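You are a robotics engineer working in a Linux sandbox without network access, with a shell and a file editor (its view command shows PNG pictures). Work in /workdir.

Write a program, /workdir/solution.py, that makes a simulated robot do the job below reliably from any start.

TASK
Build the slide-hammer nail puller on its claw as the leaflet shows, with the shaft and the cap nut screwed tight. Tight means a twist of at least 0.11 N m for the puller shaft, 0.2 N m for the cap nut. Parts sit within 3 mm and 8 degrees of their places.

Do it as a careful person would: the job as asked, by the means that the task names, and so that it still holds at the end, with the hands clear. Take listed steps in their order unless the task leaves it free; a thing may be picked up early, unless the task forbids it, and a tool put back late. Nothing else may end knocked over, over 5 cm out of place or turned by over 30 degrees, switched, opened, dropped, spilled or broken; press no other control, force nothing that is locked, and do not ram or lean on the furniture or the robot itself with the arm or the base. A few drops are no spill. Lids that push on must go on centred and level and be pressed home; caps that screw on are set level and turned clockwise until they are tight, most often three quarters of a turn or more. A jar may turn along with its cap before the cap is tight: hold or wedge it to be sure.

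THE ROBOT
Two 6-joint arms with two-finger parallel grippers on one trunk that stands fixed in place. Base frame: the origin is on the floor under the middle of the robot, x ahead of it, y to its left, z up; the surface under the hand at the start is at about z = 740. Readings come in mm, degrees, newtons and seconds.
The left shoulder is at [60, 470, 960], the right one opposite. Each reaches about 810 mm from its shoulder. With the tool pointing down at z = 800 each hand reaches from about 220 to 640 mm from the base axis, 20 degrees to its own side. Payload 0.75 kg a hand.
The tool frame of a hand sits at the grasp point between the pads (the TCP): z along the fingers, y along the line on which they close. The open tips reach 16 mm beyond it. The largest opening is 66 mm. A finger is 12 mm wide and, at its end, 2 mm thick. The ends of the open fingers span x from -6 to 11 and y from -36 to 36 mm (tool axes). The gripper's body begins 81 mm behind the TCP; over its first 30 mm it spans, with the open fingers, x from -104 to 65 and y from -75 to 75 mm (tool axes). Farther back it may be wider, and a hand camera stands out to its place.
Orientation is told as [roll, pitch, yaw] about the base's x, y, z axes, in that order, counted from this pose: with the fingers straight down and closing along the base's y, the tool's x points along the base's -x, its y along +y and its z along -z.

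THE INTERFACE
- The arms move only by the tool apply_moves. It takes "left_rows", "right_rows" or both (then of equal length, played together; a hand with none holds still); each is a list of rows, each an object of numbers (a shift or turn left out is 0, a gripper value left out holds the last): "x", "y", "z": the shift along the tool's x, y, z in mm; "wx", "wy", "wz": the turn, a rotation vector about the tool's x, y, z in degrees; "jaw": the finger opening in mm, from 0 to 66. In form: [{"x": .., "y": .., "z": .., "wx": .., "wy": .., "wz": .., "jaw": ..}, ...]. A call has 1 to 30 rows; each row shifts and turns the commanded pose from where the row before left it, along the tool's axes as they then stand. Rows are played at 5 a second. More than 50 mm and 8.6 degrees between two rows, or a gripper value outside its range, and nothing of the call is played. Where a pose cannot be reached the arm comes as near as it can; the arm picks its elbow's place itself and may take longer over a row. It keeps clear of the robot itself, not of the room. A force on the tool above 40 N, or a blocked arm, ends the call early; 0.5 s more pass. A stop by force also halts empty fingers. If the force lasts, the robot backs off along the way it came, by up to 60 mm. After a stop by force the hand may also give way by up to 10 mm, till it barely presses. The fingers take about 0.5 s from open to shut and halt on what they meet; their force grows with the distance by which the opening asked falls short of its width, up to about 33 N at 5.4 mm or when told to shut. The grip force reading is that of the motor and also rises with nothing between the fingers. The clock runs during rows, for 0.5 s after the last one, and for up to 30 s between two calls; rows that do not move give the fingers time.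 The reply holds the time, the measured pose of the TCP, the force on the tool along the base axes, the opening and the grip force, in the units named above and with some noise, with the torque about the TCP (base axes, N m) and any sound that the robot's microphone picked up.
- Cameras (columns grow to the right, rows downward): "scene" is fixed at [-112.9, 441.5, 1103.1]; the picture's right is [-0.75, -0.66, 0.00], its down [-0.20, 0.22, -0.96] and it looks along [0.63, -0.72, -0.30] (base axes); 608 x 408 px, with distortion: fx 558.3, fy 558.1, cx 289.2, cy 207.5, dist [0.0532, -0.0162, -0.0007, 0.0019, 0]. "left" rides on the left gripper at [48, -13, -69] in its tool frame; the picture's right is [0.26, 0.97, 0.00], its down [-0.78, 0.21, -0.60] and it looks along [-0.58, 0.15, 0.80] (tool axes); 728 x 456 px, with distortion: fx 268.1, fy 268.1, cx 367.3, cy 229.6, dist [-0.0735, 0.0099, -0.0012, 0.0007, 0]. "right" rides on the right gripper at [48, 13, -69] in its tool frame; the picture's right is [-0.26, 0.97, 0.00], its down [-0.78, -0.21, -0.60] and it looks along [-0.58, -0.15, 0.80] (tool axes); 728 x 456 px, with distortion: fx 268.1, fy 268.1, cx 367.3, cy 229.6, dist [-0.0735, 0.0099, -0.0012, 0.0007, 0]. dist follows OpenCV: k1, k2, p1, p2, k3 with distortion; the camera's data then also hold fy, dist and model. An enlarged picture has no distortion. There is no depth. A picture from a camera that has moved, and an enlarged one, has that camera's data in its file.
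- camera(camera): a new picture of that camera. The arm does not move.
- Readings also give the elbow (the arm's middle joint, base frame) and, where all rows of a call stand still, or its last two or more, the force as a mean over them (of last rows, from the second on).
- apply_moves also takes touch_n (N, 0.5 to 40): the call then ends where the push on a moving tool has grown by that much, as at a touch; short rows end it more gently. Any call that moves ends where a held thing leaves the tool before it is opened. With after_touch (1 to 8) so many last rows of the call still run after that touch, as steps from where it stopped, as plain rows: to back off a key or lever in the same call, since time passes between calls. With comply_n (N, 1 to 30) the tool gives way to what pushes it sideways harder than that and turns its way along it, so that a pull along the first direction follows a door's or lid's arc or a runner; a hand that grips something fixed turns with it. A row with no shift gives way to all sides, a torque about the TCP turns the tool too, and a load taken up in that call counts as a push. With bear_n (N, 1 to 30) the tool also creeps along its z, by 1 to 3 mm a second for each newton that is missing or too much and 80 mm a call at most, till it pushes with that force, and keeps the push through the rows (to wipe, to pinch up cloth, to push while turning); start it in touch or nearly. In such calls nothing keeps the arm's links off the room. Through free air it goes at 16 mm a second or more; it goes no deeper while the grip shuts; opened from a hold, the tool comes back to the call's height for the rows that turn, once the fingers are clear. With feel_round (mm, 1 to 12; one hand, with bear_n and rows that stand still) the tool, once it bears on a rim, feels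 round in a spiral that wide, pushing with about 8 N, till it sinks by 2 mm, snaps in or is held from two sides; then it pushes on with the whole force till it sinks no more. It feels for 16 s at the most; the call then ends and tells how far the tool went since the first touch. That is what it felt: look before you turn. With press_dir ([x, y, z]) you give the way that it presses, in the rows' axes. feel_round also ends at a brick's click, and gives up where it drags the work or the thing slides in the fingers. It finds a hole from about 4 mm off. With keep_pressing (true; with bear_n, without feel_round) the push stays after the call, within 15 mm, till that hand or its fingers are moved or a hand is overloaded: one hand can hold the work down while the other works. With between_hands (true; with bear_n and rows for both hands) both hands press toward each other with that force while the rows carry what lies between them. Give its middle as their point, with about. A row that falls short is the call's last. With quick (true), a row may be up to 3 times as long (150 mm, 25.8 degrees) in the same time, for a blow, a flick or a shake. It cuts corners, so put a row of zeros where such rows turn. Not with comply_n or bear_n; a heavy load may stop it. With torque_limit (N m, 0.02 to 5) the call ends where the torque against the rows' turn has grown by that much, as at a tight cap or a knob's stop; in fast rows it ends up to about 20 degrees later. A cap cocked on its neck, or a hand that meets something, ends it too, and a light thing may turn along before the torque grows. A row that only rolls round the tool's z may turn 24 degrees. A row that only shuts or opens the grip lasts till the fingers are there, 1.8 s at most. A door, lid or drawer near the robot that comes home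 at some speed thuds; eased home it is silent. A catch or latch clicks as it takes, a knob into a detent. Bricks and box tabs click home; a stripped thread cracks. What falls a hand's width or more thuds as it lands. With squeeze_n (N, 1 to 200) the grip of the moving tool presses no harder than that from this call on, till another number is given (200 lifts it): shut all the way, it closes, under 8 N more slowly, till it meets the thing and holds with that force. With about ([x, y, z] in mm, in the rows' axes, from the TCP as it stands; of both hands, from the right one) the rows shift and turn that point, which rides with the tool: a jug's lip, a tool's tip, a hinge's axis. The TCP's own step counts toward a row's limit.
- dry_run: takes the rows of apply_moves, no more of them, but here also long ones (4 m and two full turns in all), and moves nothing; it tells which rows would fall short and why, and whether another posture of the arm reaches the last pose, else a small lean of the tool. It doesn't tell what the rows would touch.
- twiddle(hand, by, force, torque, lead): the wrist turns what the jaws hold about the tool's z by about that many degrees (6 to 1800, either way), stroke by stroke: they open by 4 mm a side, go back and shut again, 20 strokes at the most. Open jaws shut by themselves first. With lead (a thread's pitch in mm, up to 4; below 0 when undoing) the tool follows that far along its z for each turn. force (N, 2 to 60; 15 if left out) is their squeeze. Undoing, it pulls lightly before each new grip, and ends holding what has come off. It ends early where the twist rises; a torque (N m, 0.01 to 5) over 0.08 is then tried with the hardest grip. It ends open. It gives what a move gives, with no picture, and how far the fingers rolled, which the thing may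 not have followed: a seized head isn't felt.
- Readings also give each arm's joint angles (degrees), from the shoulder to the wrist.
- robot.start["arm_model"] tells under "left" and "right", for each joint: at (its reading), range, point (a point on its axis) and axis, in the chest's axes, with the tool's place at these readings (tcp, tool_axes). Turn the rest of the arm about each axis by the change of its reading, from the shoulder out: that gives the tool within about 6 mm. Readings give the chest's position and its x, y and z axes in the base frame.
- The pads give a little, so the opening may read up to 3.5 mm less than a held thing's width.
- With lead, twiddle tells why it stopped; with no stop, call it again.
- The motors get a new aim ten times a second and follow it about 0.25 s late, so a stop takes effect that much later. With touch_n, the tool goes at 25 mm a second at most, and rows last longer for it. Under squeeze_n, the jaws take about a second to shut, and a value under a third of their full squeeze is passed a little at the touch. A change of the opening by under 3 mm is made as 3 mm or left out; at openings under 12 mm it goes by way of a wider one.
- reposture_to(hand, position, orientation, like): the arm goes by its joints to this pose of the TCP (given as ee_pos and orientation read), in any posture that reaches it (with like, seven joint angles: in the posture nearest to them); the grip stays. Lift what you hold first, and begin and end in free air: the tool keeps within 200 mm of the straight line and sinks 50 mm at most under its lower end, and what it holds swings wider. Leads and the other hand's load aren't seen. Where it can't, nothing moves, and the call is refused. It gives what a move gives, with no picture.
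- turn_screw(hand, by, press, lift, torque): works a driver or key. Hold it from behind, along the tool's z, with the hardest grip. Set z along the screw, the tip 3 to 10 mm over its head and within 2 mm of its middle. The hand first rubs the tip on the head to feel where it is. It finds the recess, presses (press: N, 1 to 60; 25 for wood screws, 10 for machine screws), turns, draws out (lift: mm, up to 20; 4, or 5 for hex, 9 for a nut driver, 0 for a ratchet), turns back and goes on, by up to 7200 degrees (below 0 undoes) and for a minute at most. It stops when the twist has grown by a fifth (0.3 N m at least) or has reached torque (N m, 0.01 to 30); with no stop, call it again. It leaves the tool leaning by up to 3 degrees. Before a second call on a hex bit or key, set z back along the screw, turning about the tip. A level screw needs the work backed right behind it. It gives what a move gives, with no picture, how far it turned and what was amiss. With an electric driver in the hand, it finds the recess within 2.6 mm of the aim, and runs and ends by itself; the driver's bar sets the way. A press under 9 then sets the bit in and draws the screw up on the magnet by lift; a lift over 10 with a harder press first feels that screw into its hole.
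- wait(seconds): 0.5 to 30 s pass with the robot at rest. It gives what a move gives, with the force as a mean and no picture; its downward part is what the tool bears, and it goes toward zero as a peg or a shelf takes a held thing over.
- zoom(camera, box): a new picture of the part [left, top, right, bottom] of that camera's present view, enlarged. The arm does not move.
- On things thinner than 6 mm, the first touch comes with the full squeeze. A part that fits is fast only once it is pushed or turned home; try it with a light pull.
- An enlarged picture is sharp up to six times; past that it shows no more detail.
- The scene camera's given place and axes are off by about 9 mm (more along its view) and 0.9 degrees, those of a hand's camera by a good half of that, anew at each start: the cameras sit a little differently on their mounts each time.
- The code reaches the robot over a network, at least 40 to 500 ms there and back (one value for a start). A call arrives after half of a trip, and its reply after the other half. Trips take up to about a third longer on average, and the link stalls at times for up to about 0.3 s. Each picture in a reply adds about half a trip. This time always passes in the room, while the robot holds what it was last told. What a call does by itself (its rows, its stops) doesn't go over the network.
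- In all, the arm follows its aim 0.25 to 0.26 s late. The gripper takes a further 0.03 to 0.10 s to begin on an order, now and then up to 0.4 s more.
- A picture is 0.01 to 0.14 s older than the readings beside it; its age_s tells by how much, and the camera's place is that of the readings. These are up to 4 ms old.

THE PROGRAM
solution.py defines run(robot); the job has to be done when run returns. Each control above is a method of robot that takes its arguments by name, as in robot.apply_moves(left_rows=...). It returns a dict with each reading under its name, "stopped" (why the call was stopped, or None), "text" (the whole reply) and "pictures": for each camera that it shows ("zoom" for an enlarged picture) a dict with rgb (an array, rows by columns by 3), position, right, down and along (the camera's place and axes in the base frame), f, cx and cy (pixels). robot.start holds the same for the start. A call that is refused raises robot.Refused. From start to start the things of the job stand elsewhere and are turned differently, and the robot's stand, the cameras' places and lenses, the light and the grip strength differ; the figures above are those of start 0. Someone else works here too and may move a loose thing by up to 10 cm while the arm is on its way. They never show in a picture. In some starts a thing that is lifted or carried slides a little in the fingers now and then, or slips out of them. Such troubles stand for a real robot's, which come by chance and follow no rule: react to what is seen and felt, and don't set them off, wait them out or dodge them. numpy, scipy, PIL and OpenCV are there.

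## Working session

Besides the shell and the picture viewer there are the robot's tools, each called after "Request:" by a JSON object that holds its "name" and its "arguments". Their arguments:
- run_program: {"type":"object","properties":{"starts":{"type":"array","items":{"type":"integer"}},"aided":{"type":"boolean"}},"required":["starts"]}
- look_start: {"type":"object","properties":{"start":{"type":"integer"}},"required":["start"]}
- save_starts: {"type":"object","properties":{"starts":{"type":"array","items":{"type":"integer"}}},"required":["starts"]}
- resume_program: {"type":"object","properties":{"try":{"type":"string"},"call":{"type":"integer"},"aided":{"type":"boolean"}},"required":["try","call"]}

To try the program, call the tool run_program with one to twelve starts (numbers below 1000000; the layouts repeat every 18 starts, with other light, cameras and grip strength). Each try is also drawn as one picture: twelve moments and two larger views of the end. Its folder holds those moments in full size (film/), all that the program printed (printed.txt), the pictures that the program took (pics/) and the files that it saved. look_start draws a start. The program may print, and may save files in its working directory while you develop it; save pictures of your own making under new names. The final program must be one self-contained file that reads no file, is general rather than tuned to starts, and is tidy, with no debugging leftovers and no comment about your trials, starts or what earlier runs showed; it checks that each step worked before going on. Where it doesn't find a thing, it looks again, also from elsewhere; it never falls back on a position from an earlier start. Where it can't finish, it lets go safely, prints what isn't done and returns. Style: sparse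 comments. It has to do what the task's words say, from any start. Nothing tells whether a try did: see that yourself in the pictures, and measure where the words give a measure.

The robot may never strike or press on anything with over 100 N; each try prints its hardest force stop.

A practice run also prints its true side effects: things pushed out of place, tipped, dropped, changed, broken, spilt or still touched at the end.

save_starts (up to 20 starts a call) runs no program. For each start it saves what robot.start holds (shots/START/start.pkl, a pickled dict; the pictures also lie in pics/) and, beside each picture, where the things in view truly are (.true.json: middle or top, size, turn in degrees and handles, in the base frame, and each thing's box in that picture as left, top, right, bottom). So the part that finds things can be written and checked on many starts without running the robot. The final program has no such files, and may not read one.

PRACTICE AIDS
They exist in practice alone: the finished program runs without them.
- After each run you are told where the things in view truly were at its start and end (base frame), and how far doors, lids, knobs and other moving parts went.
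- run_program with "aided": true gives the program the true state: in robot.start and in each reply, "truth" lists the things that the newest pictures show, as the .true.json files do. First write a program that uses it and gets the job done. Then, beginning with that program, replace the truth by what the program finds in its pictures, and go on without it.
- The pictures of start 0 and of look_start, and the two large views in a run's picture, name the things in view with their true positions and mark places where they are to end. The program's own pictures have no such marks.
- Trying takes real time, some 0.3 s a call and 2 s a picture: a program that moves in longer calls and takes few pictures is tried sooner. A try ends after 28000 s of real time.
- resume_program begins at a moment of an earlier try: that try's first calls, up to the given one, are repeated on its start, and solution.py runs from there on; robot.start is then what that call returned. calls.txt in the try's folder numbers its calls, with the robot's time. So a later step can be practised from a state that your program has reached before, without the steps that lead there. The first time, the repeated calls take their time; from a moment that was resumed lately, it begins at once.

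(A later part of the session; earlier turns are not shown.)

Request:
{"name": "run_program", "arguments": {"starts": [20,22,28,32,35,19,21,23,25,27,29,31], "aided": true}}

```text
start 20: the program ran to its end; ended at 1309 s after 924 calls; force stops 0; side effects: none; picture: runs/025_start20/film.png
truly, at the start (base frame, mm): anvil ring middle [595.0, -302.0, 744.0], turned 131.0 degrees; rubber buffer middle [534.0, -66.0, 745.0], turned 124.0 degrees; sliding weight middle [430.0, -274.0, 769.0], turned -27.0 degrees; stop collar middle [346.0, -9.0, 746.0], turned 52.0 degrees; brass ferrule middle [491.0, 76.0, 744.0], turned -45.0 degrees; leather grip middle [287.0, 61.0, 749.0], turned -130.0 degrees; white spacer middle [463.0, -40.0, 744.0], turned 89.0 degrees; leather grip middle [447.0, -344.0, 749.0], turned 138.0 degrees; brass ferrule middle [348.0, -178.0, 744.0], turned 115.0 degrees; puller shaft middle [286.0, -161.0, 760.0], turned 180.0 degrees; cap nut middle [425.0, 14.0, 750.0], turned -114.0 degrees; tote end middle [410.0, -477.0, 827.0], turned -90.0 degrees; tote end middle [410.0, -519.0, 827.0], turned -90.0 degrees; wax middle [315.0, 175.0, 749.0], turned -78.0 degrees; cross divider middle [410.0, -561.0, 770.0], turned -90.0 degrees; pins middle [405.0, 175.0, 749.0], turned -95.0 degrees
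truly, at the end (base frame, mm): anvil ring middle [450.0, -149.0, 796.0], turned 79.0 degrees; rubber buffer middle [449.0, -150.0, 806.0], turned -1.0 degrees; sliding weight middle [449.0, -150.0, 840.0], turned -52.0 degrees; stop collar middle [450.0, -150.0, 921.0], turned -33.0 degrees; brass ferrule middle [450.0, -150.0, 986.0], turned -57.0 degrees; leather grip middle [450.0, -150.0, 972.0], turned 170.0 degrees; white spacer middle [450.0, -150.0, 959.0], turned 140.0 degrees; leather grip middle [450.0, -150.0, 945.0], turned -4.0 degrees; brass ferrule middle [450.0, -150.0, 931.0], turned 158.0 degrees; puller shaft middle [450.0, -150.0, 886.0], turned 27.0 degrees; cap nut middle [450.0, -150.0, 1001.0], turned -171.0 degrees; tote end middle [410.0, -477.0, 827.0], turned -90.0 degrees; tote end middle [410.0, -519.0, 827.0], turned -90.0 degrees; blue card box left front ear middle [324.0, 491.0, 741.0], turned to -0.0 degrees (shut 90.0, open 0.0); cross divider middle [410.0, -561.0, 770.0], turned -90.0 degrees; blue card box inner wall middle [272.0, 380.0, 741.0], turned to 0.0 degrees (shut 90.0, open 0.0)
truly, parts that move: blue card box left front ear turns from 90 (shut) to 0 (open) degrees: -0 at the start, -0 to -0 on the way, -0 at the end; blue card box inner wall turns from 90 (shut) to 0 (open) degrees: 0 at the start, 0 to 0 on the way, 0 at the end; blue card box wall top turns from 90 (shut) to 0 (open) degrees: -0 at the start, -0 to -0 on the way, -0 at the end; blue card box front wall turns from 90 (shut) to 0 (open) degrees: -0 at the start, -0 to -0 on the way, -0 at the end; blue card box right front ear turns from 90 (shut) to 0 (open) degrees: -0 at the start, -0 to -0 on the way, -0 at the end; blue card box right back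 ear turns from 90 (shut) to 0 (open) degrees: 0 at the start, 0 to 0 on the way, 0 at the end; blue card box back wall turns from 90 (shut) to 0 (open) degrees: -0 at the start, -0 to -0 on the way, -0 at the end; blue card box right side turns from 90 (shut) to 0 (open) degrees: 0 at the start, 0 to 0 on the way, 0 at the end

start 22: the program ran to its end; ended at 1266 s after 924 calls; force stops 0; side effects: none; picture: runs/025_start22/film.png
truly, at the start (base frame, mm): anvil ring middle [489.0, 46.0, 744.0], turned 76.0 degrees; rubber buffer middle [563.0, -147.0, 745.0], turned 163.0 degrees; sliding weight middle [559.0, -205.0, 769.0], turned 71.0 degrees; stop collar middle [548.0, 100.0, 746.0], turned 29.0 degrees; brass ferrule middle [379.0, -116.0, 744.0], turned 30.0 degrees; leather grip middle [458.0, 139.0, 749.0], turned -86.0 degrees; white spacer middle [335.0, -58.0, 744.0], turned -102.0 degrees; leather grip middle [455.0, -195.0, 749.0], turned 35.0 degrees; brass ferrule middle [397.0, 30.0, 744.0], turned 172.0 degrees; puller shaft middle [286.0, -111.0, 760.0], turned 180.0 degrees; cap nut middle [423.0, -280.0, 750.0], turned -166.0 degrees; tote end middle [410.0, -427.0, 827.0], turned -90.0 degrees; tote end middle [410.0, -469.0, 827.0], turned -90.0 degrees; cross divider middle [410.0, -511.0, 770.0], turned -90.0 degrees; handle rod middle [559.0, -510.0, 762.0], turned 0.0 degrees; cross divider middle [410.0, -553.0, 770.0], turned -90.0 degrees
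truly, at the end (base frame, mm): anvil ring middle [450.0, -100.0, 796.0], turned 70.0 degrees; rubber buffer middle [450.0, -100.0, 806.0], turned 114.0 degrees; sliding weight middle [450.0, -99.0, 840.0], turned 7.0 degrees; stop collar middle [450.0, -100.0, 921.0], turned 77.0 degrees; brass ferrule middle [450.0, -100.0, 931.0], turned 69.0 degrees; leather grip middle [450.0, -100.0, 972.0], turned -168.0 degrees; white spacer middle [450.0, -100.0, 959.0], turned -33.0 degrees; leather grip middle [450.0, -100.0, 945.0], turned -56.0 degrees; brass ferrule middle [450.0, -100.0, 986.0], turned 168.0 degrees; puller shaft middle [450.0, -100.0, 886.0], turned 29.0 degrees; cap nut middle [450.0, -100.0, 1001.0], turned 34.0 degrees; tote end middle [410.0, -469.0, 827.0], turned -90.0 degrees; tote end middle [410.0, -427.0, 827.0], turned -90.0 degrees; cross divider middle [410.0, -511.0, 770.0], turned -90.0 degrees; cross divider middle [410.0, -553.0, 770.0], turned -90.0 degrees; blue card box middle [419.0, 430.0, 741.0], turned -90.0 degrees
truly, parts that move: blue card box inner wall turns from 90 (shut) to 0 (open) degrees: 0 at the start, 0 to 0 on the way, 0 at the end; blue card box wall top turns from 90 (shut) to 0 (open) degrees: -0 at the start, -0 to -0 on the way, -0 at the end; blue card box right front ear turns from 90 (shut) to 0 (open) degrees: -0 at the start, -0 to -0 on the way, -0 at the end; blue card box front wall turns from 90 (shut) to 0 (open) degrees: -0 at the start, -0 to -0 on the way, -0 at the end; blue card box right back ear turns from 90 (shut) to 0 (open) degrees: 0 at the start, 0 to 0 on the way, 0 at the end; blue card box right side turns from 90 (shut) to 0 (open) degrees: 0 at the start, 0 to 0 on the way,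 0 at the end; blue card box right lid wing turns from 90 (shut) to 0 (open) degrees: 0 at the start, 0 to 0 on the way, 0 at the end; blue card box back wall turns from 90 (shut) to 0 (open) degrees: -0 at the start, -0 to -0 on the way, -0 at the end

start 28: the program ran to its end; ended at 1836 s after 1098 calls; force stops 0; side effects: none; picture: runs/025_start28/film.png
truly, at the start (base frame, mm): anvil ring middle [253.0, 85.0, 744.0], turned 91.0 degrees; rubber buffer middle [496.0, 56.0, 745.0], turned 42.0 degrees; sliding weight middle [354.0, -168.0, 769.0], turned 87.0 degrees; stop collar middle [574.0, 215.0, 746.0], turned 104.0 degrees; brass ferrule middle [451.0, -230.0, 744.0], turned -27.0 degrees; leather grip middle [370.0, 134.0, 749.0], turned 151.0 degrees; white spacer middle [536.0, -189.0, 744.0], turned 172.0 degrees; leather grip middle [548.0, -27.0, 749.0], turned -158.0 degrees; brass ferrule middle [546.0, -89.0, 744.0], turned -22.0 degrees; puller shaft middle [286.0, -111.0, 760.0], turned 180.0 degrees; cap nut middle [354.0, -32.0, 750.0], turned -155.0 degrees; tote end middle [410.0, -427.0, 827.0], turned -90.0 degrees; wax middle [315.0, 225.0, 749.0], turned -78.0 degrees; pins middle [405.0, 225.0, 749.0], turned -95.0 degrees; puller claw middle [450.0, -81.0, 765.0], turned -90.0 degrees; tote end middle [410.0, -469.0, 827.0], turned -90.0 degrees
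truly, at the end (base frame, mm): anvil ring middle [450.0, -100.0, 796.0], turned -109.0 degrees; rubber buffer middle [450.0, -100.0, 806.0], turned 79.0 degrees; sliding weight middle [450.0, -100.0, 840.0], turned -41.0 degrees; stop collar middle [450.0, -100.0, 921.0], turned 47.0 degrees; brass ferrule middle [450.0, -100.0, 986.0], turned 173.0 degrees; leather grip middle [450.0, -100.0, 972.0], turned 117.0 degrees; white spacer middle [450.0, -100.0, 959.0], turned 155.0 degrees; leather grip middle [450.0, -100.0, 945.0], turned -154.0 degrees; brass ferrule middle [450.0, -100.0, 931.0], turned 8.0 degrees; puller shaft middle [450.0, -100.0, 886.0], turned 23.0 degrees; cap nut middle [450.0, -100.0, 1001.0], turned -135.0 degrees; tote end middle [410.0, -469.0, 827.0], turned -90.0 degrees; tote end middle [410.0, -427.0, 827.0], turned -90.0 degrees; cross divider middle [410.0, -511.0, 770.0], turned -90.0 degrees; blue card box inner wall middle [272.0, 430.0, 741.0], turned to 0.0 degrees (shut 90.0, open 0.0); blue card box wall top middle [299.0, 430.0, 741.0], turned to -0.0 degrees (shut 90.0, open 0.0)
truly, parts that move: blue card box inner wall turns from 90 (shut) to 0 (open) degrees: 0 at the start, 0 to 0 on the way, 0 at the end; blue card box wall top turns from 90 (shut) to 0 (open) degrees: -0 at the start, -0 to -0 on the way, -0 at the end; blue card box right front ear turns from 90 (shut) to 0 (open) degrees: -0 at the start, -0 to -0 on the way, -0 at the end; blue card box front wall turns from 90 (shut) to 0 (open) degrees: -0 at the start, -0 to -0 on the way, -0 at the end; blue card box right side turns from 90 (shut) to 0 (open) degrees: 0 at the start, 0 to 0 on the way, 0 at the end; blue card box right lid wing turns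 from 90 (shut) to 0 (open) degrees: 0 at the start, 0 to 0 on the way, 0 at the end; blue card box back wall turns from 90 (shut) to 0 (open) degrees: -0 at the start, -0 to -0 on the way, -0 at the end; blue card box right back ear turns from 90 (shut) to 0 (open) degrees: 0 at the start, 0 to 0 on the way, 0 at the end

start 32: the program ran to its end; ended at 1250 s after 779 calls; force stops 0; side effects: none; picture: runs/025_start32/film.png
truly, at the start (base frame, mm): anvil ring middle [368.0, -116.0, 744.0], turned 124.0 degrees; rubber buffer middle [481.0, -288.0, 745.0], turned 170.0 degrees; sliding weight middle [566.0, -203.0, 769.0], turned -69.0 degrees; stop collar middle [279.0, 44.0, 746.0], turned -3.0 degrees; brass ferrule middle [560.0, -4.0, 744.0], turned -117.0 degrees; leather grip middle [436.0, 77.0, 749.0], turned -51.0 degrees; white spacer middle [573.0, -279.0, 744.0], turned 159.0 degrees; leather grip middle [364.0, -222.0, 749.0], turned -178.0 degrees; brass ferrule middle [384.0, 101.0, 744.0], turned -90.0 degrees; puller shaft middle [286.0, -110.0, 760.0], turned -180.0 degrees; cap nut middle [405.0, 15.0, 750.0], turned 41.0 degrees; wax middle [315.0, 225.0, 749.0], turned -78.0 degrees; pins middle [405.0, 225.0, 749.0], turned -95.0 degrees; brads middle [495.0, 220.0, 749.0], turned -81.0 degrees; puller claw middle [450.0, -81.0, 765.0], turned -90.0 degrees; blue card box right front ear middle [324.0, 320.0, 741.0], turned to -0.0 degrees (shut 90.0, open 0.0)
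truly, at the end (base frame, mm): anvil ring middle [450.0, -98.0, 796.0], turned 173.0 degrees; rubber buffer middle [450.0, -98.0, 806.0], turned 143.0 degrees; sliding weight middle [450.0, -98.0, 840.0], turned -100.0 degrees; stop collar middle [450.0, -98.0, 921.0], turned -67.0 degrees; brass ferrule middle [560.0, -4.0, 744.0], turned -117.0 degrees; leather grip middle [436.0, 77.0, 749.0], turned -51.0 degrees; white spacer middle [573.0, -279.0, 744.0], turned 159.0 degrees; leather grip middle [364.0, -222.0, 749.0], turned -178.0 degrees; brass ferrule middle [450.0, -99.0, 932.0], turned -73.0 degrees; puller shaft middle [450.0, -98.0, 886.0], turned 27.0 degrees; cap nut middle [405.0, 15.0, 750.0], turned 41.0 degrees; tote end middle [410.0, -469.0, 827.0], turned -90.0 degrees; tote end middle [410.0, -427.0, 827.0], turned -90.0 degrees; cross divider middle [410.0, -511.0, 770.0], turned -90.0 degrees; blue card box inner wall middle [272.0, 430.0, 741.0], turned to 0.0 degrees (shut 90.0, open 0.0); blue card box wall top middle [298.0, 430.0, 741.0], turned to -0.0 degrees (shut 90.0, open 0.0)
truly, parts that move: blue card box right front ear turns from 90 (shut) to 0 (open) degrees: -0 at the start, -0 to -0 on the way, -0 at the end; blue card box inner wall turns from 90 (shut) to 0 (open) degrees: 0 at the start, 0 to 0 on the way, 0 at the end; blue card box wall top turns from 90 (shut) to 0 (open) degrees: -0 at the start, -0 to -0 on the way, -0 at the end; blue card box front wall turns from 90 (shut) to 0 (open) degrees: -0 at the start, -0 to -0 on the way, -0 at the end; blue card box left front ear turns from 90 (shut) to 0 (open) degrees: -0 at the start, -0 to -0 on the way, -0 at the end; blue card box right back ear turns from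 90 (shut) to 0 (open) degrees: 0 at the start, 0 to 0 on the way, 0 at the end; blue card box right side turns from 90 (shut) to 0 (open) degrees: 0 at the start, 0 to 0 on the way, 0 at the end; blue card box right lid wing turns from 90 (shut) to 0 (open) degrees: 0 at the start, 0 to 0 on the way, 0 at the end

start 35: the program ran to its end; ended at 1593 s after 908 calls; force stops 0; side effects: none; picture: runs/025_start35/film.png
truly, at the start (base frame, mm): anvil ring middle [410.0, -270.0, 744.0], turned 112.0 degrees; rubber buffer middle [430.0, -30.0, 745.0], turned 135.0 degrees; sliding weight middle [275.0, -329.0, 769.0], turned -7.0 degrees; stop collar middle [482.0, -324.0, 746.0], turned 78.0 degrees; brass ferrule middle [550.0, -182.0, 744.0], turned -124.0 degrees; leather grip middle [562.0, -115.0, 749.0], turned 82.0 degrees; white spacer middle [362.0, -17.0, 744.0], turned 171.0 degrees; leather grip middle [283.0, 2.0, 749.0], turned -2.0 degrees; brass ferrule middle [340.0, 110.0, 744.0], turned 58.0 degrees; puller shaft middle [286.0, -161.0, 760.0], turned 180.0 degrees; cap nut middle [497.0, -37.0, 750.0], turned 122.0 degrees; tote end middle [410.0, -477.0, 827.0], turned -90.0 degrees; tote end middle [410.0, -519.0, 827.0], turned -90.0 degrees; wax middle [315.0, 175.0, 749.0], turned -78.0 degrees; pins middle [405.0, 175.0, 749.0], turned -95.0 degrees; puller claw middle [450.0, -131.0, 765.0], turned -90.0 degrees
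truly, at the end (base frame, mm): anvil ring middle [450.0, -145.0, 796.0], turned 40.0 degrees; rubber buffer middle [450.0, -146.0, 806.0], turned 139.0 degrees; sliding weight middle [450.0, -146.0, 840.0], turned 96.0 degrees; stop collar middle [450.0, -146.0, 921.0], turned -107.0 degrees; brass ferrule middle [450.0, -146.0, 931.0], turned -174.0 degrees; leather grip middle [450.0, -146.0, 972.0], turned 22.0 degrees; white spacer middle [450.0, -146.0, 959.0], turned -136.0 degrees; leather grip middle [450.0, -146.0, 945.0], turned -148.0 degrees; brass ferrule middle [450.0, -146.0, 986.0], turned 30.0 degrees; puller shaft middle [450.0, -146.0, 886.0], turned 28.0 degrees; cap nut middle [450.0, -146.0, 1001.0], turned 144.0 degrees; tote end middle [410.0, -477.0, 827.0], turned -90.0 degrees; tote end middle [410.0, -519.0, 827.0], turned -90.0 degrees; cross divider middle [410.0, -561.0, 770.0], turned -90.0 degrees; blue card box left front ear middle [324.0, 491.0, 741.0], turned to -0.0 degrees (shut 90.0, open 0.0); blue card box front wall middle [326.0, 380.0, 741.0], turned to -0.0 degrees (shut 90.0, open 0.0)
truly, parts that move: blue card box left front ear turns from 90 (shut) to 0 (open) degrees: -0 at the start, -0 to -0 on the way, -0 at the end; blue card box inner wall turns from 90 (shut) to 0 (open) degrees: 0 at the start, 0 to 0 on the way, 0 at the end; blue card box wall top turns from 90 (shut) to 0 (open) degrees: -0 at the start, -0 to -0 on the way, -0 at the end; blue card box front wall turns from 90 (shut) to 0 (open) degrees: -0 at the start, -0 to -0 on the way, -0 at the end; blue card box right front ear turns from 90 (shut) to 0 (open) degrees: -0 at the start, -0 to -0 on the way, -0 at the end; blue card box right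 back ear turns from 90 (shut) to 0 (open) degrees: 0 at the start, 0 to 0 on the way, 0 at the end; blue card box back wall turns from 90 (shut) to 0 (open) degrees: -0 at the start, -0 to -0 on the way, -0 at the end; blue card box right side turns from 90 (shut) to 0 (open) degrees: 0 at the start, 0 to 0 on the way, 0 at the end

start 19: the program ran to its end; ended at 1505 s after 949 calls; force stops 0; side effects: none; picture: runs/025_start19/film.png
truly, at the start (base frame, mm): anvil ring middle [340.0, -312.0, 744.0], turned 81.0 degrees; rubber buffer middle [555.0, 88.0, 745.0], turned 165.0 degrees; sliding weight middle [419.0, 24.0, 769.0], turned -87.0 degrees; stop collar middle [410.0, -229.0, 746.0], turned 67.0 degrees; brass ferrule middle [587.0, -120.0, 744.0], turned 47.0 degrees; leather grip middle [570.0, -45.0, 749.0], turned -173.0 degrees; white spacer middle [337.0, -223.0, 744.0], turned 80.0 degrees; leather grip middle [543.0, -265.0, 749.0], turned 119.0 degrees; brass ferrule middle [481.0, 150.0, 744.0], turned 45.0 degrees; puller shaft middle [286.0, -110.0, 760.0], turned -180.0 degrees; cap nut middle [342.0, -97.0, 750.0], turned 96.0 degrees; tote end middle [410.0, -427.0, 827.0], turned -90.0 degrees; puller claw middle [450.0, -81.0, 765.0], turned -90.0 degrees; wax middle [315.0, 225.0, 749.0], turned -78.0 degrees; tote end middle [410.0, -469.0, 827.0], turned -90.0 degrees; pins middle [405.0, 225.0, 749.0], turned -95.0 degrees
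truly, at the end (base frame, mm): anvil ring middle [450.0, -99.0, 796.0], turned 56.0 degrees; rubber buffer middle [450.0, -99.0, 806.0], turned -127.0 degrees; sliding weight middle [450.0, -98.0, 840.0], turned -69.0 degrees; stop collar middle [450.0, -99.0, 921.0], turned -78.0 degrees; brass ferrule middle [450.0, -99.0, 986.0], turned 40.0 degrees; leather grip middle [450.0, -99.0, 945.0], turned 161.0 degrees; white spacer middle [450.0, -99.0, 959.0], turned -90.0 degrees; leather grip middle [450.0, -99.0, 972.0], turned 102.0 degrees; brass ferrule middle [450.0, -99.0, 931.0], turned -61.0 degrees; puller shaft middle [450.0, -99.0, 886.0], turned 24.0 degrees; cap nut middle [450.0, -99.0, 1001.0], turned 116.0 degrees; tote end middle [410.0, -469.0, 827.0], turned -90.0 degrees; tote end middle [410.0, -427.0, 827.0], turned -90.0 degrees; cross divider middle [410.0, -511.0, 770.0], turned -90.0 degrees; cross divider middle [410.0, -553.0, 770.0], turned -90.0 degrees; blue card box middle [419.0, 430.0, 741.0], turned -90.0 degrees
truly, parts that move: blue card box inner wall turns from 90 (shut) to 0 (open) degrees: 0 at the start, 0 to 0 on the way, 0 at the end; blue card box wall top turns from 90 (shut) to 0 (open) degrees: -0 at the start, -0 to -0 on the way, -0 at the end; blue card box front wall turns from 90 (shut) to 0 (open) degrees: -0 at the start, -0 to -0 on the way, -0 at the end; blue card box right front ear turns from 90 (shut) to 0 (open) degrees: -0 at the start, -0 to -0 on the way, -0 at the end; blue card box right back ear turns from 90 (shut) to 0 (open) degrees: 0 at the start, 0 to 0 on the way, 0 at the end; blue card box right side turns from 90 (shut) to 0 (open) degrees: 0 at the start, 0 to 0 on the way, 0 at the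 end; blue card box right lid wing turns from 90 (shut) to 0 (open) degrees: 0 at the start, 0 to 0 on the way, 0 at the end; blue card box back wall turns from 90 (shut) to 0 (open) degrees: -0 at the start, -0 to -0 on the way, -0 at the end

start 21: the program did not end by itself; ended at 86 s after 48 calls; force stops 0; side effects: none; picture: runs/025_start21/film.png
truly, at the start (base frame, mm): anvil ring middle [348.0, -203.0, 744.0], turned -141.0 degrees; rubber buffer middle [415.0, -226.0, 745.0], turned -145.0 degrees; sliding weight middle [552.0, -125.0, 769.0], turned 16.0 degrees; stop collar middle [295.0, 152.0, 746.0], turned -28.0 degrees; brass ferrule middle [493.0, -229.0, 744.0], turned 82.0 degrees; leather grip middle [466.0, 18.0, 749.0], turned -124.0 degrees; white spacer middle [322.0, -263.0, 744.0], turned 14.0 degrees; leather grip middle [437.0, -290.0, 749.0], turned 112.0 degrees; brass ferrule middle [491.0, -281.0, 744.0], turned 82.0 degrees; puller shaft middle [286.0, -111.0, 760.0], turned 180.0 degrees; cap nut middle [284.0, 42.0, 750.0], turned 44.0 degrees; tote end middle [410.0, -427.0, 827.0], turned -90.0 degrees; tote end middle [410.0, -469.0, 827.0], turned -90.0 degrees; puller claw middle [450.0, -81.0, 765.0], turned -90.0 degrees; cross divider middle [410.0, -511.0, 770.0], turned -90.0 degrees; cross divider middle [410.0, -553.0, 770.0], turned -90.0 degrees
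truly, at the end (base frame, mm): anvil ring middle [348.0, -203.0, 744.0], turned -141.0 degrees; rubber buffer middle [415.0, -226.0, 745.0], turned -145.0 degrees; sliding weight middle [552.0, -125.0, 769.0], turned 16.0 degrees; stop collar middle [295.0, 152.0, 746.0], turned -28.0 degrees; brass ferrule middle [493.0, -229.0, 744.0], turned 82.0 degrees; leather grip middle [466.0, 18.0, 749.0], turned -124.0 degrees; white spacer middle [322.0, -263.0, 744.0], turned 14.0 degrees; leather grip middle [437.0, -290.0, 749.0], turned 112.0 degrees; brass ferrule middle [491.0, -281.0, 744.0], turned 82.0 degrees; puller shaft middle [286.0, -111.0, 760.0], turned 180.0 degrees; cap nut middle [284.0, 42.0, 750.0], turned 44.0 degrees; tote end middle [410.0, -469.0, 827.0], turned -90.0 degrees; tote end middle [410.0, -427.0, 827.0], turned -90.0 degrees; cross divider middle [410.0, -511.0, 770.0], turned -90.0 degrees; cross divider middle [410.0, -553.0, 770.0], turned -90.0 degrees; blue card box middle [419.0, 430.0, 741.0], turned -90.0 degrees
truly, parts that move: blue card box inner wall turns from 90 (shut) to 0 (open) degrees: 0 at the start, 0 to 0 on the way, 0 at the end; blue card box wall top turns from 90 (shut) to 0 (open) degrees: -0 at the start, -0 to -0 on the way, -0 at the end; blue card box right front ear turns from 90 (shut) to 0 (open) degrees: -0 at the start, -0 to -0 on the way, -0 at the end; blue card box front wall turns from 90 (shut) to 0 (open) degrees: -0 at the start, -0 to -0 on the way, -0 at the end; blue card box right back ear turns from 90 (shut) to 0 (open) degrees: 0 at the start, 0 to 0 on the way, 0 at the end; blue card box right side turns from 90 (shut) to 0 (open) degrees: 0 at the start, 0 to 0 on the way, 0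 at the end; blue card box right lid wing turns from 90 (shut) to 0 (open) degrees: 0 at the start, 0 to 0 on the way, 0 at the end; blue card box back wall turns from 90 (shut) to 0 (open) degrees: -0 at the start, -0 to -0 on the way, -0 at the end

start 23: the program ran to its end; ended at 1314 s after 942 calls; force stops 0; side effects: none; picture: runs/025_start23/film.png
truly, at the start (base frame, mm): anvil ring middle [522.0, -183.0, 744.0], turned -119.0 degrees; rubber buffer middle [436.0, 119.0, 745.0], turned 52.0 degrees; sliding weight middle [460.0, -252.0, 769.0], turned 2.0 degrees; stop collar middle [369.0, -14.0, 746.0], turned -152.0 degrees; brass ferrule middle [588.0, -116.0, 744.0], turned 6.0 degrees; leather grip middle [408.0, 42.0, 749.0], turned 16.0 degrees; white spacer middle [535.0, -277.0, 744.0], turned -40.0 degrees; leather grip middle [513.0, 29.0, 749.0], turned 60.0 degrees; brass ferrule middle [533.0, -108.0, 744.0], turned 108.0 degrees; puller shaft middle [286.0, -111.0, 760.0], turned 180.0 degrees; cap nut middle [346.0, 95.0, 750.0], turned -157.0 degrees; tote end middle [410.0, -427.0, 827.0], turned -90.0 degrees; wax middle [315.0, 225.0, 749.0], turned -78.0 degrees; pins middle [405.0, 225.0, 749.0], turned -95.0 degrees; puller claw middle [450.0, -81.0, 765.0], turned -90.0 degrees; tote end middle [410.0, -469.0, 827.0], turned -90.0 degrees
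truly, at the end (base frame, mm): anvil ring middle [451.0, -98.0, 796.0], turned 111.0 degrees; rubber buffer middle [450.0, -98.0, 806.0], turned 170.0 degrees; sliding weight middle [450.0, -97.0, 840.0], turned -143.0 degrees; stop collar middle [450.0, -98.0, 921.0], turned -98.0 degrees; brass ferrule middle [450.0, -98.0, 986.0], turned -5.0 degrees; leather grip middle [450.0, -98.0, 972.0], turned -5.0 degrees; white spacer middle [450.0, -98.0, 959.0], turned -130.0 degrees; leather grip middle [450.0, -98.0, 945.0], turned 106.0 degrees; brass ferrule middle [450.0, -98.0, 931.0], turned 51.0 degrees; puller shaft middle [450.0, -98.0, 886.0], turned 24.0 degrees; cap nut middle [450.0, -98.0, 1001.0], turned 153.0 degrees; tote end middle [410.0, -469.0, 827.0], turned -90.0 degrees; tote end middle [410.0, -427.0, 827.0], turned -90.0 degrees; cross divider middle [410.0, -511.0, 770.0], turned -90.0 degrees; cross divider middle [410.0, -553.0, 770.0], turned -90.0 degrees; blue card box middle [419.0, 430.0, 741.0], turned -90.0 degrees
truly, parts that move: blue card box inner wall turns from 90 (shut) to 0 (open) degrees: 0 at the start, 0 to 0 on the way, 0 at the end; blue card box wall top turns from 90 (shut) to 0 (open) degrees: -0 at the start, -0 to -0 on the way, -0 at the end; blue card box front wall turns from 90 (shut) to 0 (open) degrees: -0 at the start, -0 to -0 on the way, -0 at the end; blue card box right front ear turns from 90 (shut) to 0 (open) degrees: -0 at the start, -0 to -0 on the way, -0 at the end; blue card box right back ear turns from 90 (shut) to 0 (open) degrees: 0 at the start, 0 to 0 on the way, 0 at the end; blue card box right side turns from 90 (shut) to 0 (open) degrees: 0 at the start, 0 to 0 on the way, 0 at the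 end; blue card box right lid wing turns from 90 (shut) to 0 (open) degrees: 0 at the start, 0 to 0 on the way, 0 at the end; blue card box back wall turns from 90 (shut) to 0 (open) degrees: -0 at the start, -0 to -0 on the way, -0 at the end

start 25: the program ran to its end; ended at 1400 s after 777 calls; force stops 0; side effects: np ferrule1 on the floor; picture: runs/025_start25/film.png
truly, at the start (base frame, mm): anvil ring middle [591.0, -147.0, 744.0], turned -132.0 degrees; rubber buffer middle [399.0, 92.0, 745.0], turned -106.0 degrees; sliding weight middle [538.0, -254.0, 769.0], turned 14.0 degrees; stop collar middle [528.0, 67.0, 746.0], turned 148.0 degrees; brass ferrule middle [461.0, 16.0, 744.0], turned -32.0 degrees; leather grip middle [578.0, -70.0, 749.0], turned -46.0 degrees; white spacer middle [349.0, -183.0, 744.0], turned -6.0 degrees; leather grip middle [582.0, 13.0, 749.0], turned 0.0 degrees; brass ferrule middle [388.0, 5.0, 744.0], turned -179.0 degrees; puller shaft middle [286.0, -111.0, 760.0], turned 180.0 degrees; cap nut middle [470.0, -230.0, 750.0], turned -62.0 degrees; puller claw middle [450.0, -81.0, 765.0], turned -90.0 degrees; tote end middle [410.0, -427.0, 827.0], turned -90.0 degrees; wax middle [315.0, 225.0, 749.0], turned -78.0 degrees; pins middle [405.0, 225.0, 749.0], turned -95.0 degrees; tote end middle [410.0, -469.0, 827.0], turned -90.0 degrees
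truly, at the end (base frame, mm): anvil ring middle [450.0, -99.0, 796.0], turned -145.0 degrees; rubber buffer middle [449.0, -99.0, 806.0], turned -114.0 degrees; sliding weight middle [449.0, -99.0, 840.0], turned 46.0 degrees; stop collar middle [450.0, -100.0, 921.0], turned 123.0 degrees; leather grip middle [449.0, -99.0, 946.0], turned -85.0 degrees; white spacer middle [449.0, -99.0, 959.0], turned -126.0 degrees; leather grip middle [450.0, -100.0, 973.0], turned 7.0 degrees; brass ferrule middle [450.0, -99.0, 932.0], turned -162.0 degrees; puller shaft middle [450.0, -99.0, 886.0], turned 23.0 degrees; cap nut middle [470.0, -230.0, 750.0], turned -62.0 degrees; tote end middle [410.0, -469.0, 827.0], turned -90.0 degrees; tote end middle [410.0, -427.0, 827.0], turned -90.0 degrees; blue card box inner wall middle [272.0, 430.0, 741.0], turned to 0.0 degrees (shut 90.0, open 0.0); cross divider middle [410.0, -511.0, 770.0], turned -90.0 degrees; blue card box wall top middle [299.0, 430.0, 741.0], turned to -0.0 degrees (shut 90.0, open 0.0); blue card box front wall middle [326.0, 430.0, 741.0], turned to -0.0 degrees (shut 90.0, open 0.0)
truly, parts that move: blue card box inner wall turns from 90 (shut) to 0 (open) degrees: 0 at the start, 0 to 0 on the way, 0 at the end; blue card box wall top turns from 90 (shut) to 0 (open) degrees: -0 at the start, -0 to -0 on the way, -0 at the end; blue card box front wall turns from 90 (shut) to 0 (open) degrees: -0 at the start, -0 to -0 on the way, -0 at the end; blue card box right front ear turns from 90 (shut) to 0 (open) degrees: -0 at the start, -0 to -0 on the way, -0 at the end; blue card box right back ear turns from 90 (shut) to 0 (open) degrees: 0 at the start, 0 to 0 on the way, 0 at the end; blue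 card box right side turns from 90 (shut) to 0 (open) degrees: 0 at the start, 0 to 0 on the way, 0 at the end; blue card box right lid wing turns from 90 (shut) to 0 (open) degrees: 0 at the start, 0 to 0 on the way, 0 at the end; blue card box back wall turns from 90 (shut) to 0 (open) degrees: -0 at the start, -0 to -0 on the way, -0 at the end

start 27: the program ran to its end; ended at 2667 s after 1721 calls; force stops 0; side effects: none; picture: runs/025_start27/film.png
truly, at the start (base frame, mm): anvil ring middle [272.0, -298.0, 744.0], turned 4.0 degrees; rubber buffer middle [233.0, -211.0, 745.0], turned -72.0 degrees; sliding weight middle [462.0, -326.0, 769.0], turned -56.0 degrees; stop collar middle [535.0, -5.0, 746.0], turned -31.0 degrees; brass ferrule middle [351.0, -111.0, 744.0], turned -18.0 degrees; leather grip middle [587.0, -88.0, 749.0], turned 39.0 degrees; white spacer middle [458.0, -27.0, 744.0], turned -66.0 degrees; leather grip middle [593.0, -229.0, 749.0], turned -42.0 degrees; brass ferrule middle [504.0, -254.0, 744.0], turned -104.0 degrees; puller shaft middle [286.0, -161.0, 760.0], turned 180.0 degrees; cap nut middle [359.0, 16.0, 750.0], turned -179.0 degrees; wax middle [315.0, 175.0, 749.0], turned -78.0 degrees; pins middle [405.0, 175.0, 749.0], turned -95.0 degrees; tote end middle [410.0, -477.0, 827.0], turned -90.0 degrees; puller claw middle [450.0, -131.0, 765.0], turned -90.0 degrees; brads middle [495.0, 170.0, 749.0], turned -81.0 degrees
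truly, at the end (base frame, mm): anvil ring middle [451.0, -148.0, 796.0], turned -178.0 degrees; rubber buffer middle [450.0, -148.0, 806.0], turned 174.0 degrees; sliding weight middle [450.0, -147.0, 840.0], turned 151.0 degrees; stop collar middle [450.0, -147.0, 921.0], turned -25.0 degrees; brass ferrule middle [450.0, -148.0, 986.0], turned -13.0 degrees; leather grip middle [450.0, -148.0, 945.0], turned 78.0 degrees; white spacer middle [450.0, -148.0, 959.0], turned -57.0 degrees; leather grip middle [450.0, -148.0, 972.0], turned -14.0 degrees; brass ferrule middle [450.0, -147.0, 932.0], turned 118.0 degrees; puller shaft middle [450.0, -147.0, 886.0], turned 27.0 degrees; cap nut middle [373.0, -1027.0, 754.0], turned -69.0 degrees; tote end middle [410.0, -477.0, 827.0], turned -90.0 degrees; tote end middle [410.0, -519.0, 827.0], turned -90.0 degrees; cross divider middle [410.0, -561.0, 770.0], turned -90.0 degrees; cross divider middle [410.0, -603.0, 770.0], turned -90.0 degrees; handle rod middle [559.0, -560.0, 762.0], turned 0.0 degrees
truly, parts that move: blue card box left front ear turns from 90 (shut) to 0 (open) degrees: -0 at the start, -0 to -0 on the way, -0 at the end; blue card box inner wall turns from 90 (shut) to 0 (open) degrees: 0 at the start, 0 to 0 on the way, 0 at the end; blue card box wall top turns from 90 (shut) to 0 (open) degrees: -0 at the start, -0 to -0 on the way, -0 at the end; blue card box front wall turns from 90 (shut) to 0 (open) degrees: -0 at the start, -0 to -0 on the way, -0 at the end; blue card box right front ear turns from 90 (shut) to 0 (open) degrees: -0 at the start, -0 to -0 on the way, -0 at the end; blue card box right back ear turns from 90 (shut) to 0 (open) degrees: 0 at the start, 0 to 0 on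 the way, 0 at the end; blue card box back wall turns from 90 (shut) to 0 (open) degrees: -0 at the start, -0 to -0 on the way, -0 at the end; blue card box right side turns from 90 (shut) to 0 (open) degrees: 0 at the start, 0 to 0 on the way, 0 at the end

start 29: the program ran to its end; ended at 1542 s after 937 calls; force stops 0; side effects: none; picture: runs/025_start29/film.png
truly, at the start (base frame, mm): anvil ring middle [446.0, -270.0, 744.0], turned 60.0 degrees; rubber buffer middle [529.0, 3.0, 745.0], turned 9.0 degrees; sliding weight middle [421.0, -201.0, 769.0], turned -72.0 degrees; stop collar middle [497.0, 118.0, 746.0], turned 27.0 degrees; brass ferrule middle [560.0, -87.0, 744.0], turned -92.0 degrees; leather grip middle [537.0, 56.0, 749.0], turned -7.0 degrees; white spacer middle [451.0, 59.0, 744.0], turned 170.0 degrees; leather grip middle [552.0, -154.0, 749.0], turned -23.0 degrees; brass ferrule middle [238.0, -169.0, 744.0], turned 26.0 degrees; puller shaft middle [286.0, -110.0, 760.0], turned -180.0 degrees; cap nut middle [331.0, 23.0, 750.0], turned 173.0 degrees; wax middle [315.0, 225.0, 749.0], turned -78.0 degrees; pins middle [405.0, 225.0, 749.0], turned -95.0 degrees; puller claw middle [450.0, -81.0, 765.0], turned -90.0 degrees; tote end middle [410.0, -427.0, 827.0], turned -90.0 degrees; brads middle [495.0, 220.0, 749.0], turned -81.0 degrees
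truly, at the end (base frame, mm): anvil ring middle [450.0, -99.0, 796.0], turned 7.0 degrees; rubber buffer middle [450.0, -99.0, 806.0], turned -39.0 degrees; sliding weight middle [449.0, -100.0, 840.0], turned 142.0 degrees; stop collar middle [450.0, -100.0, 921.0], turned -54.0 degrees; brass ferrule middle [450.0, -100.0, 986.0], turned -150.0 degrees; leather grip middle [450.0, -100.0, 972.0], turned -18.0 degrees; white spacer middle [450.0, -100.0, 959.0], turned 162.0 degrees; leather grip middle [450.0, -100.0, 945.0], turned -38.0 degrees; brass ferrule middle [450.0, -100.0, 931.0], turned -152.0 degrees; puller shaft middle [450.0, -100.0, 886.0], turned 25.0 degrees; cap nut middle [450.0, -100.0, 1001.0], turned 41.0 degrees; tote end middle [410.0, -469.0, 827.0], turned -90.0 degrees; tote end middle [410.0, -427.0, 827.0], turned -90.0 degrees; cross divider middle [410.0, -511.0, 770.0], turned -90.0 degrees; cross divider middle [410.0, -553.0, 770.0], turned -90.0 degrees; blue card box middle [419.0, 430.0, 741.0], turned -90.0 degrees
truly, parts that move: blue card box inner wall turns from 90 (shut) to 0 (open) degrees: 0 at the start, 0 to 0 on the way, 0 at the end; blue card box wall top turns from 90 (shut) to 0 (open) degrees: -0 at the start, -0 to -0 on the way, -0 at the end; blue card box front wall turns from 90 (shut) to 0 (open) degrees: -0 at the start, -0 to -0 on the way, -0 at the end; blue card box left front ear turns from 90 (shut) to 0 (open) degrees: -0 at the start, -0 to -0 on the way, -0 at the end; blue card box right front ear turns from 90 (shut) to 0 (open) degrees: -0 at the start, -0 to -0 on the way, -0 at the end; blue card box right back ear turns from 90 (shut) to 0 (open) degrees: 0 at the start, 0 to 0 on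 the way, 0 at the end; blue card box right side turns from 90 (shut) to 0 (open) degrees: 0 at the start, 0 to 0 on the way, 0 at the end; blue card box right lid wing turns from 90 (shut) to 0 (open) degrees: 0 at the start, 0 to 0 on the way, 0 at the end

start 31: the program ran to its end; ended at 1333 s after 943 calls; force stops 0; side effects: none; picture: runs/025_start31/film.png
truly, at the start (base frame, mm): anvil ring middle [499.0, -243.0, 744.0], turned -179.0 degrees; rubber buffer middle [342.0, -108.0, 745.0], turned -26.0 degrees; sliding weight middle [432.0, -202.0, 769.0], turned 141.0 degrees; stop collar middle [413.0, 35.0, 746.0], turned 20.0 degrees; brass ferrule middle [516.0, 12.0, 744.0], turned -152.0 degrees; leather grip middle [557.0, 128.0, 749.0], turned 93.0 degrees; white spacer middle [589.0, -218.0, 744.0], turned -88.0 degrees; leather grip middle [518.0, -189.0, 749.0], turned -88.0 degrees; brass ferrule middle [376.0, 132.0, 744.0], turned -133.0 degrees; puller shaft middle [286.0, -110.0, 760.0], turned -180.0 degrees; cap nut middle [420.0, -272.0, 750.0], turned 166.0 degrees; wax middle [315.0, 225.0, 749.0], turned -78.0 degrees; puller claw middle [450.0, -81.0, 765.0], turned -90.0 degrees; pins middle [405.0, 225.0, 749.0], turned -95.0 degrees; tote end middle [410.0, -427.0, 827.0], turned -90.0 degrees; brads middle [495.0, 220.0, 749.0], turned -81.0 degrees
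truly, at the end (base frame, mm): anvil ring middle [450.0, -99.0, 796.0], turned 61.0 degrees; rubber buffer middle [450.0, -100.0, 806.0], turned 132.0 degrees; sliding weight middle [450.0, -99.0, 840.0], turned -10.0 degrees; stop collar middle [450.0, -100.0, 921.0], turned 3.0 degrees; brass ferrule middle [450.0, -100.0, 986.0], turned -118.0 degrees; leather grip middle [450.0, -100.0, 972.0], turned 20.0 degrees; white spacer middle [450.0, -100.0, 959.0], turned -36.0 degrees; leather grip middle [450.0, -100.0, 945.0], turned -177.0 degrees; brass ferrule middle [450.0, -100.0, 931.0], turned 162.0 degrees; puller shaft middle [450.0, -100.0, 886.0], turned 25.0 degrees; cap nut middle [450.0, -100.0, 1001.0], turned -61.0 degrees; tote end middle [410.0, -469.0, 827.0], turned -90.0 degrees; tote end middle [410.0, -427.0, 827.0], turned -90.0 degrees; cross divider middle [410.0, -511.0, 770.0], turned -90.0 degrees; blue card box inner wall middle [272.0, 430.0, 741.0], turned to 0.0 degrees (shut 90.0, open 0.0); blue card box wall top middle [298.0, 430.0, 741.0], turned to -0.0 degrees (shut 90.0, open 0.0)
truly, parts that move: blue card box inner wall turns from 90 (shut) to 0 (open) degrees: 0 at the start, 0 to 0 on the way, 0 at the end; blue card box wall top turns from 90 (shut) to 0 (open) degrees: -0 at the start, -0 to -0 on the way, -0 at the end; blue card box front wall turns from 90 (shut) to 0 (open) degrees: -0 at the start, -0 to -0 on the way, -0 at the end; blue card box left front ear turns from 90 (shut) to 0 (open) degrees: -0 at the start, -0 to -0 on the way, -0 at the end; blue card box right front ear turns from 90 (shut) to 0 (open) degrees: -0 at the start, -0 to -0 on the way, -0 at the end; blue card box right back ear turns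 from 90 (shut) to 0 (open) degrees: 0 at the start, 0 to 0 on the way, 0 at the end; blue card box right side turns from 90 (shut) to 0 (open) degrees: 0 at the start, 0 to 0 on the way, 0 at the end; blue card box right lid wing turns from 90 (shut) to 0 (open) degrees: 0 at the start, 0 to 0 on the way, 0 at the end
```

```bash
cd /workdir; cat tools/sum.sh; sh tools/sum.sh 025 170 14; echo; cat runs/025_start21/log.txt | cut -c1-300 | tail; cat runs/025_start21/printed.txt | tail -20; tail -3 runs/025_start21/calls.txt
```

```text
# usage: sh tools/sum.sh 018
for d in /workdir/runs/$1_start*; do echo "== ${d##*/} $(tail -1 $d/log.txt)"; grep -E 'PRINT|OFF|Traceback|Error| arm stopped|SHOULDER|FINAL' $d/log.txt | grep -v 'is built\|held thing left' | sed "s/PRINT //; s/Trying again: the //; s/  */ /g; s/[(',]//g" | cut -c1-${2:-260} | head -${3:-12}; done
== 025_start19 1504 END
947 leather grip is no longer where it was.
1504 FINAL [anvi 450 -99 796 0) rubb 450 -99 806 0) slid 450 -98 840 0) pull 450 -99 886 0) stop 450 -99 921 0) bras 450 -99 931 0) leat 450 -99 945 0) whit 450 -99 959 0
== 025_start20 1308 END
554 sliding weight is no longer where it was.
1308 FINAL [anvi 450 -149 796 0) rubb 449 -150 806 0) slid 449 -150 840 0) pull 450 -150 886 0) stop 450 -150 921 0) bras 450 -150 931 0) leat 450 -150 945 0) whit 450 -1
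== 025_start21 86 spots [('anvil r', [351.0, -201.0], 0.76), ('anvil r', [327.0, -261.0], 0.72), ('rubber ', [418.0, -223.0], 0.81), ('sliding', [555.0, -121.0], 0.77), ('stop co', [295.0, 154.0], 0.83), ('brass f', [497.0, -225.0], 0.79), ('brass f', [495.0, -277.0], 0.81), ('leather', [468.0, 22.0], 0.74), ('leather', [441.0, -287.0], 0.74), ('white s', [326.0, -261.0], 0.79), ('white s', [352.0, -201.0], 0.67), ('cap nut', [286.0, 44.0], 0.73)]
== 025_start22 1265 END
1265 FINAL [anvi 450 -100 796 0) rubb 450 -100 806 0) slid 450 -99 840 0) pull 450 -100 886 0) stop 450 -100 921 0) bras 450 -100 931 0) leat 450 -100 945 0) whit 450 -10
== 025_start23 1314 END
161 rubber buffer slipped out of the fingers.
1314 FINAL [anvi 451 -98 796 0) rubb 450 -98 806 180) slid 450 -97 840 0) pull 450 -98 886 0) stop 450 -98 921 0) bras 450 -98 931 0) leat 450 -98 945 0) whit 450 -98 959
== 025_start25 1399 END
1079 brass ferrule slipped out of the fingers.
1395 Stopped: the brass ferrule is nowhere to be seen. Not done: brass ferrule cap nut
1399 FINAL [cap  470 -230 750 0) anvi 450 -99 796 0) rubb 449 -99 806 0) slid 449 -99 840 0) pull 450 -99 886 0) stop 450 -100 921 0) bras 450 -99 932 0) leat 449 -99 946
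== 025_start27 2666 END
1103 cap nut does not go on.
1276 cap nut does not go on.
1449 cap nut does not go on.
1618 cap nut does not go on.
1784 cap nut does not go on.
1960 cap nut does not go on.
2132 cap nut does not go on.
2306 fingers missed the cap nut.
2659 fingers missed the cap nut.
2659 Stopped: all tries with the cap nut failed. Not done: cap nut
2666 FINAL [cap  373 -1027 754 90) anvi 451 -148 796 0) rubb 450 -148 806 0) slid 450 -147 840 0) pull 450 -147 886 0) stop 450 -147 921 0) bras 450 -147 932 0) leat 450 
== 025_start28 1835 END
1003 leather grip does not go on.
1835 FINAL [anvi 450 -100 796 0) rubb 450 -100 806 0) slid 450 -100 840 0) pull 450 -100 886 0) stop 450 -100 921 0) bras 450 -100 931 0) leat 450 -100 945 0) whit 450 -1
== 025_start29 1541 END
471 anvil ring slipped out of the fingers.
1541 FINAL [anvi 450 -99 796 0) rubb 450 -99 806 0) slid 449 -100 840 0) pull 450 -100 886 0) stop 450 -100 921 0) bras 450 -100 931 0) leat 450 -100 945 0) whit 450 -100
== 025_start31 1333 END
689 brass ferrule slipped out of the fingers.
1333 FINAL [anvi 450 -99 796 0) rubb 450 -100 806 0) slid 450 -99 840 0) pull 450 -100 886 0) stop 450 -100 921 0) bras 450 -100 931 180) leat 450 -100 945 0) whit 450 -1
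== 025_start32 1249 END
368 puller shaft does not get tight.
965 brass ferrule is not down in its place.
1245 Stopped: the brass ferrule is nowhere to be seen. Not done: brass ferrule leather grip white spacer leather grip brass ferrule cap nut
1249 FINAL [bras 560 -4 744 0) whit 573 -279 744 0) leat 436 77 749 0) leat 364 -222 749 0) cap  405 15 750 0) anvi 450 -98 796 0) rubb 450 -98 806 0) slid 450 -98 840 0)
== 025_start35 1592 END
1592 FINAL [anvi 450 -145 796 0) rubb 450 -146 806 0) slid 450 -146 840 0) pull 450 -146 886 0) stop 450 -146 921 0) bras 450 -146 931 0) leat 450 -146 945 0) whit 450 -1

86 calibration [213 114 111 250 391 176 281 349 125  59 250 215 181 186 310 416 167 371 304  91  79 235] 0.23 slip [0.1 0.1 0.1 0.  0.  0. ] 
 [-0.5 -0.4  0.2  3.6  1.1  1.1  0.1 -2.5  0.   0.3 -0.1 -0.   5.   1.1 -4.9 -0.3 -0.4  0. ] 
 [ 1.5 -0.1 -0.6 -3.5 -0.7  1.1 -0.1  2.5 -0.  -0.2 -0.   0.1 -3.9 -4.5  4.6 -0.4 -0.2  0.1]
86 spots [('anvil r', [352.0, -200.0], 0.77), ('anvil r', [327.0, -261.0], 0.72), ('rubber ', [418.0, -223.0], 0.81), ('sliding', [555.0, -121.0], 0.77), ('stop co', [295.0, 154.0], 0.83), ('brass f', [497.0, -225.0], 0.79), ('brass f', [495.0, -277.0], 0.81), ('leather', [468.0, 22.0], 0.78), ('lea
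86 level [-1.9  0.1 -0. ] [-1.  -0.3  0.4 -0.2 -0.  -0.4  1.9 -0.4  0.4  0.7  0.1 -0. ]
86 spots [('anvil r', [351.0, -201.0], 0.76), ('anvil r', [327.0, -261.0], 0.72), ('rubber ', [418.0, -223.0], 0.81), ('sliding', [555.0, -121.0], 0.77), ('stop co', [295.0, 154.0], 0.83), ('brass f', [497.0, -225.0], 0.79), ('brass f', [495.0, -277.0], 0.81), ('leather', [468.0, 22.0], 0.74), ('lea
46 82.5 s apply_moves
47 82.7 s camera
48 86.2 s apply_moves
```

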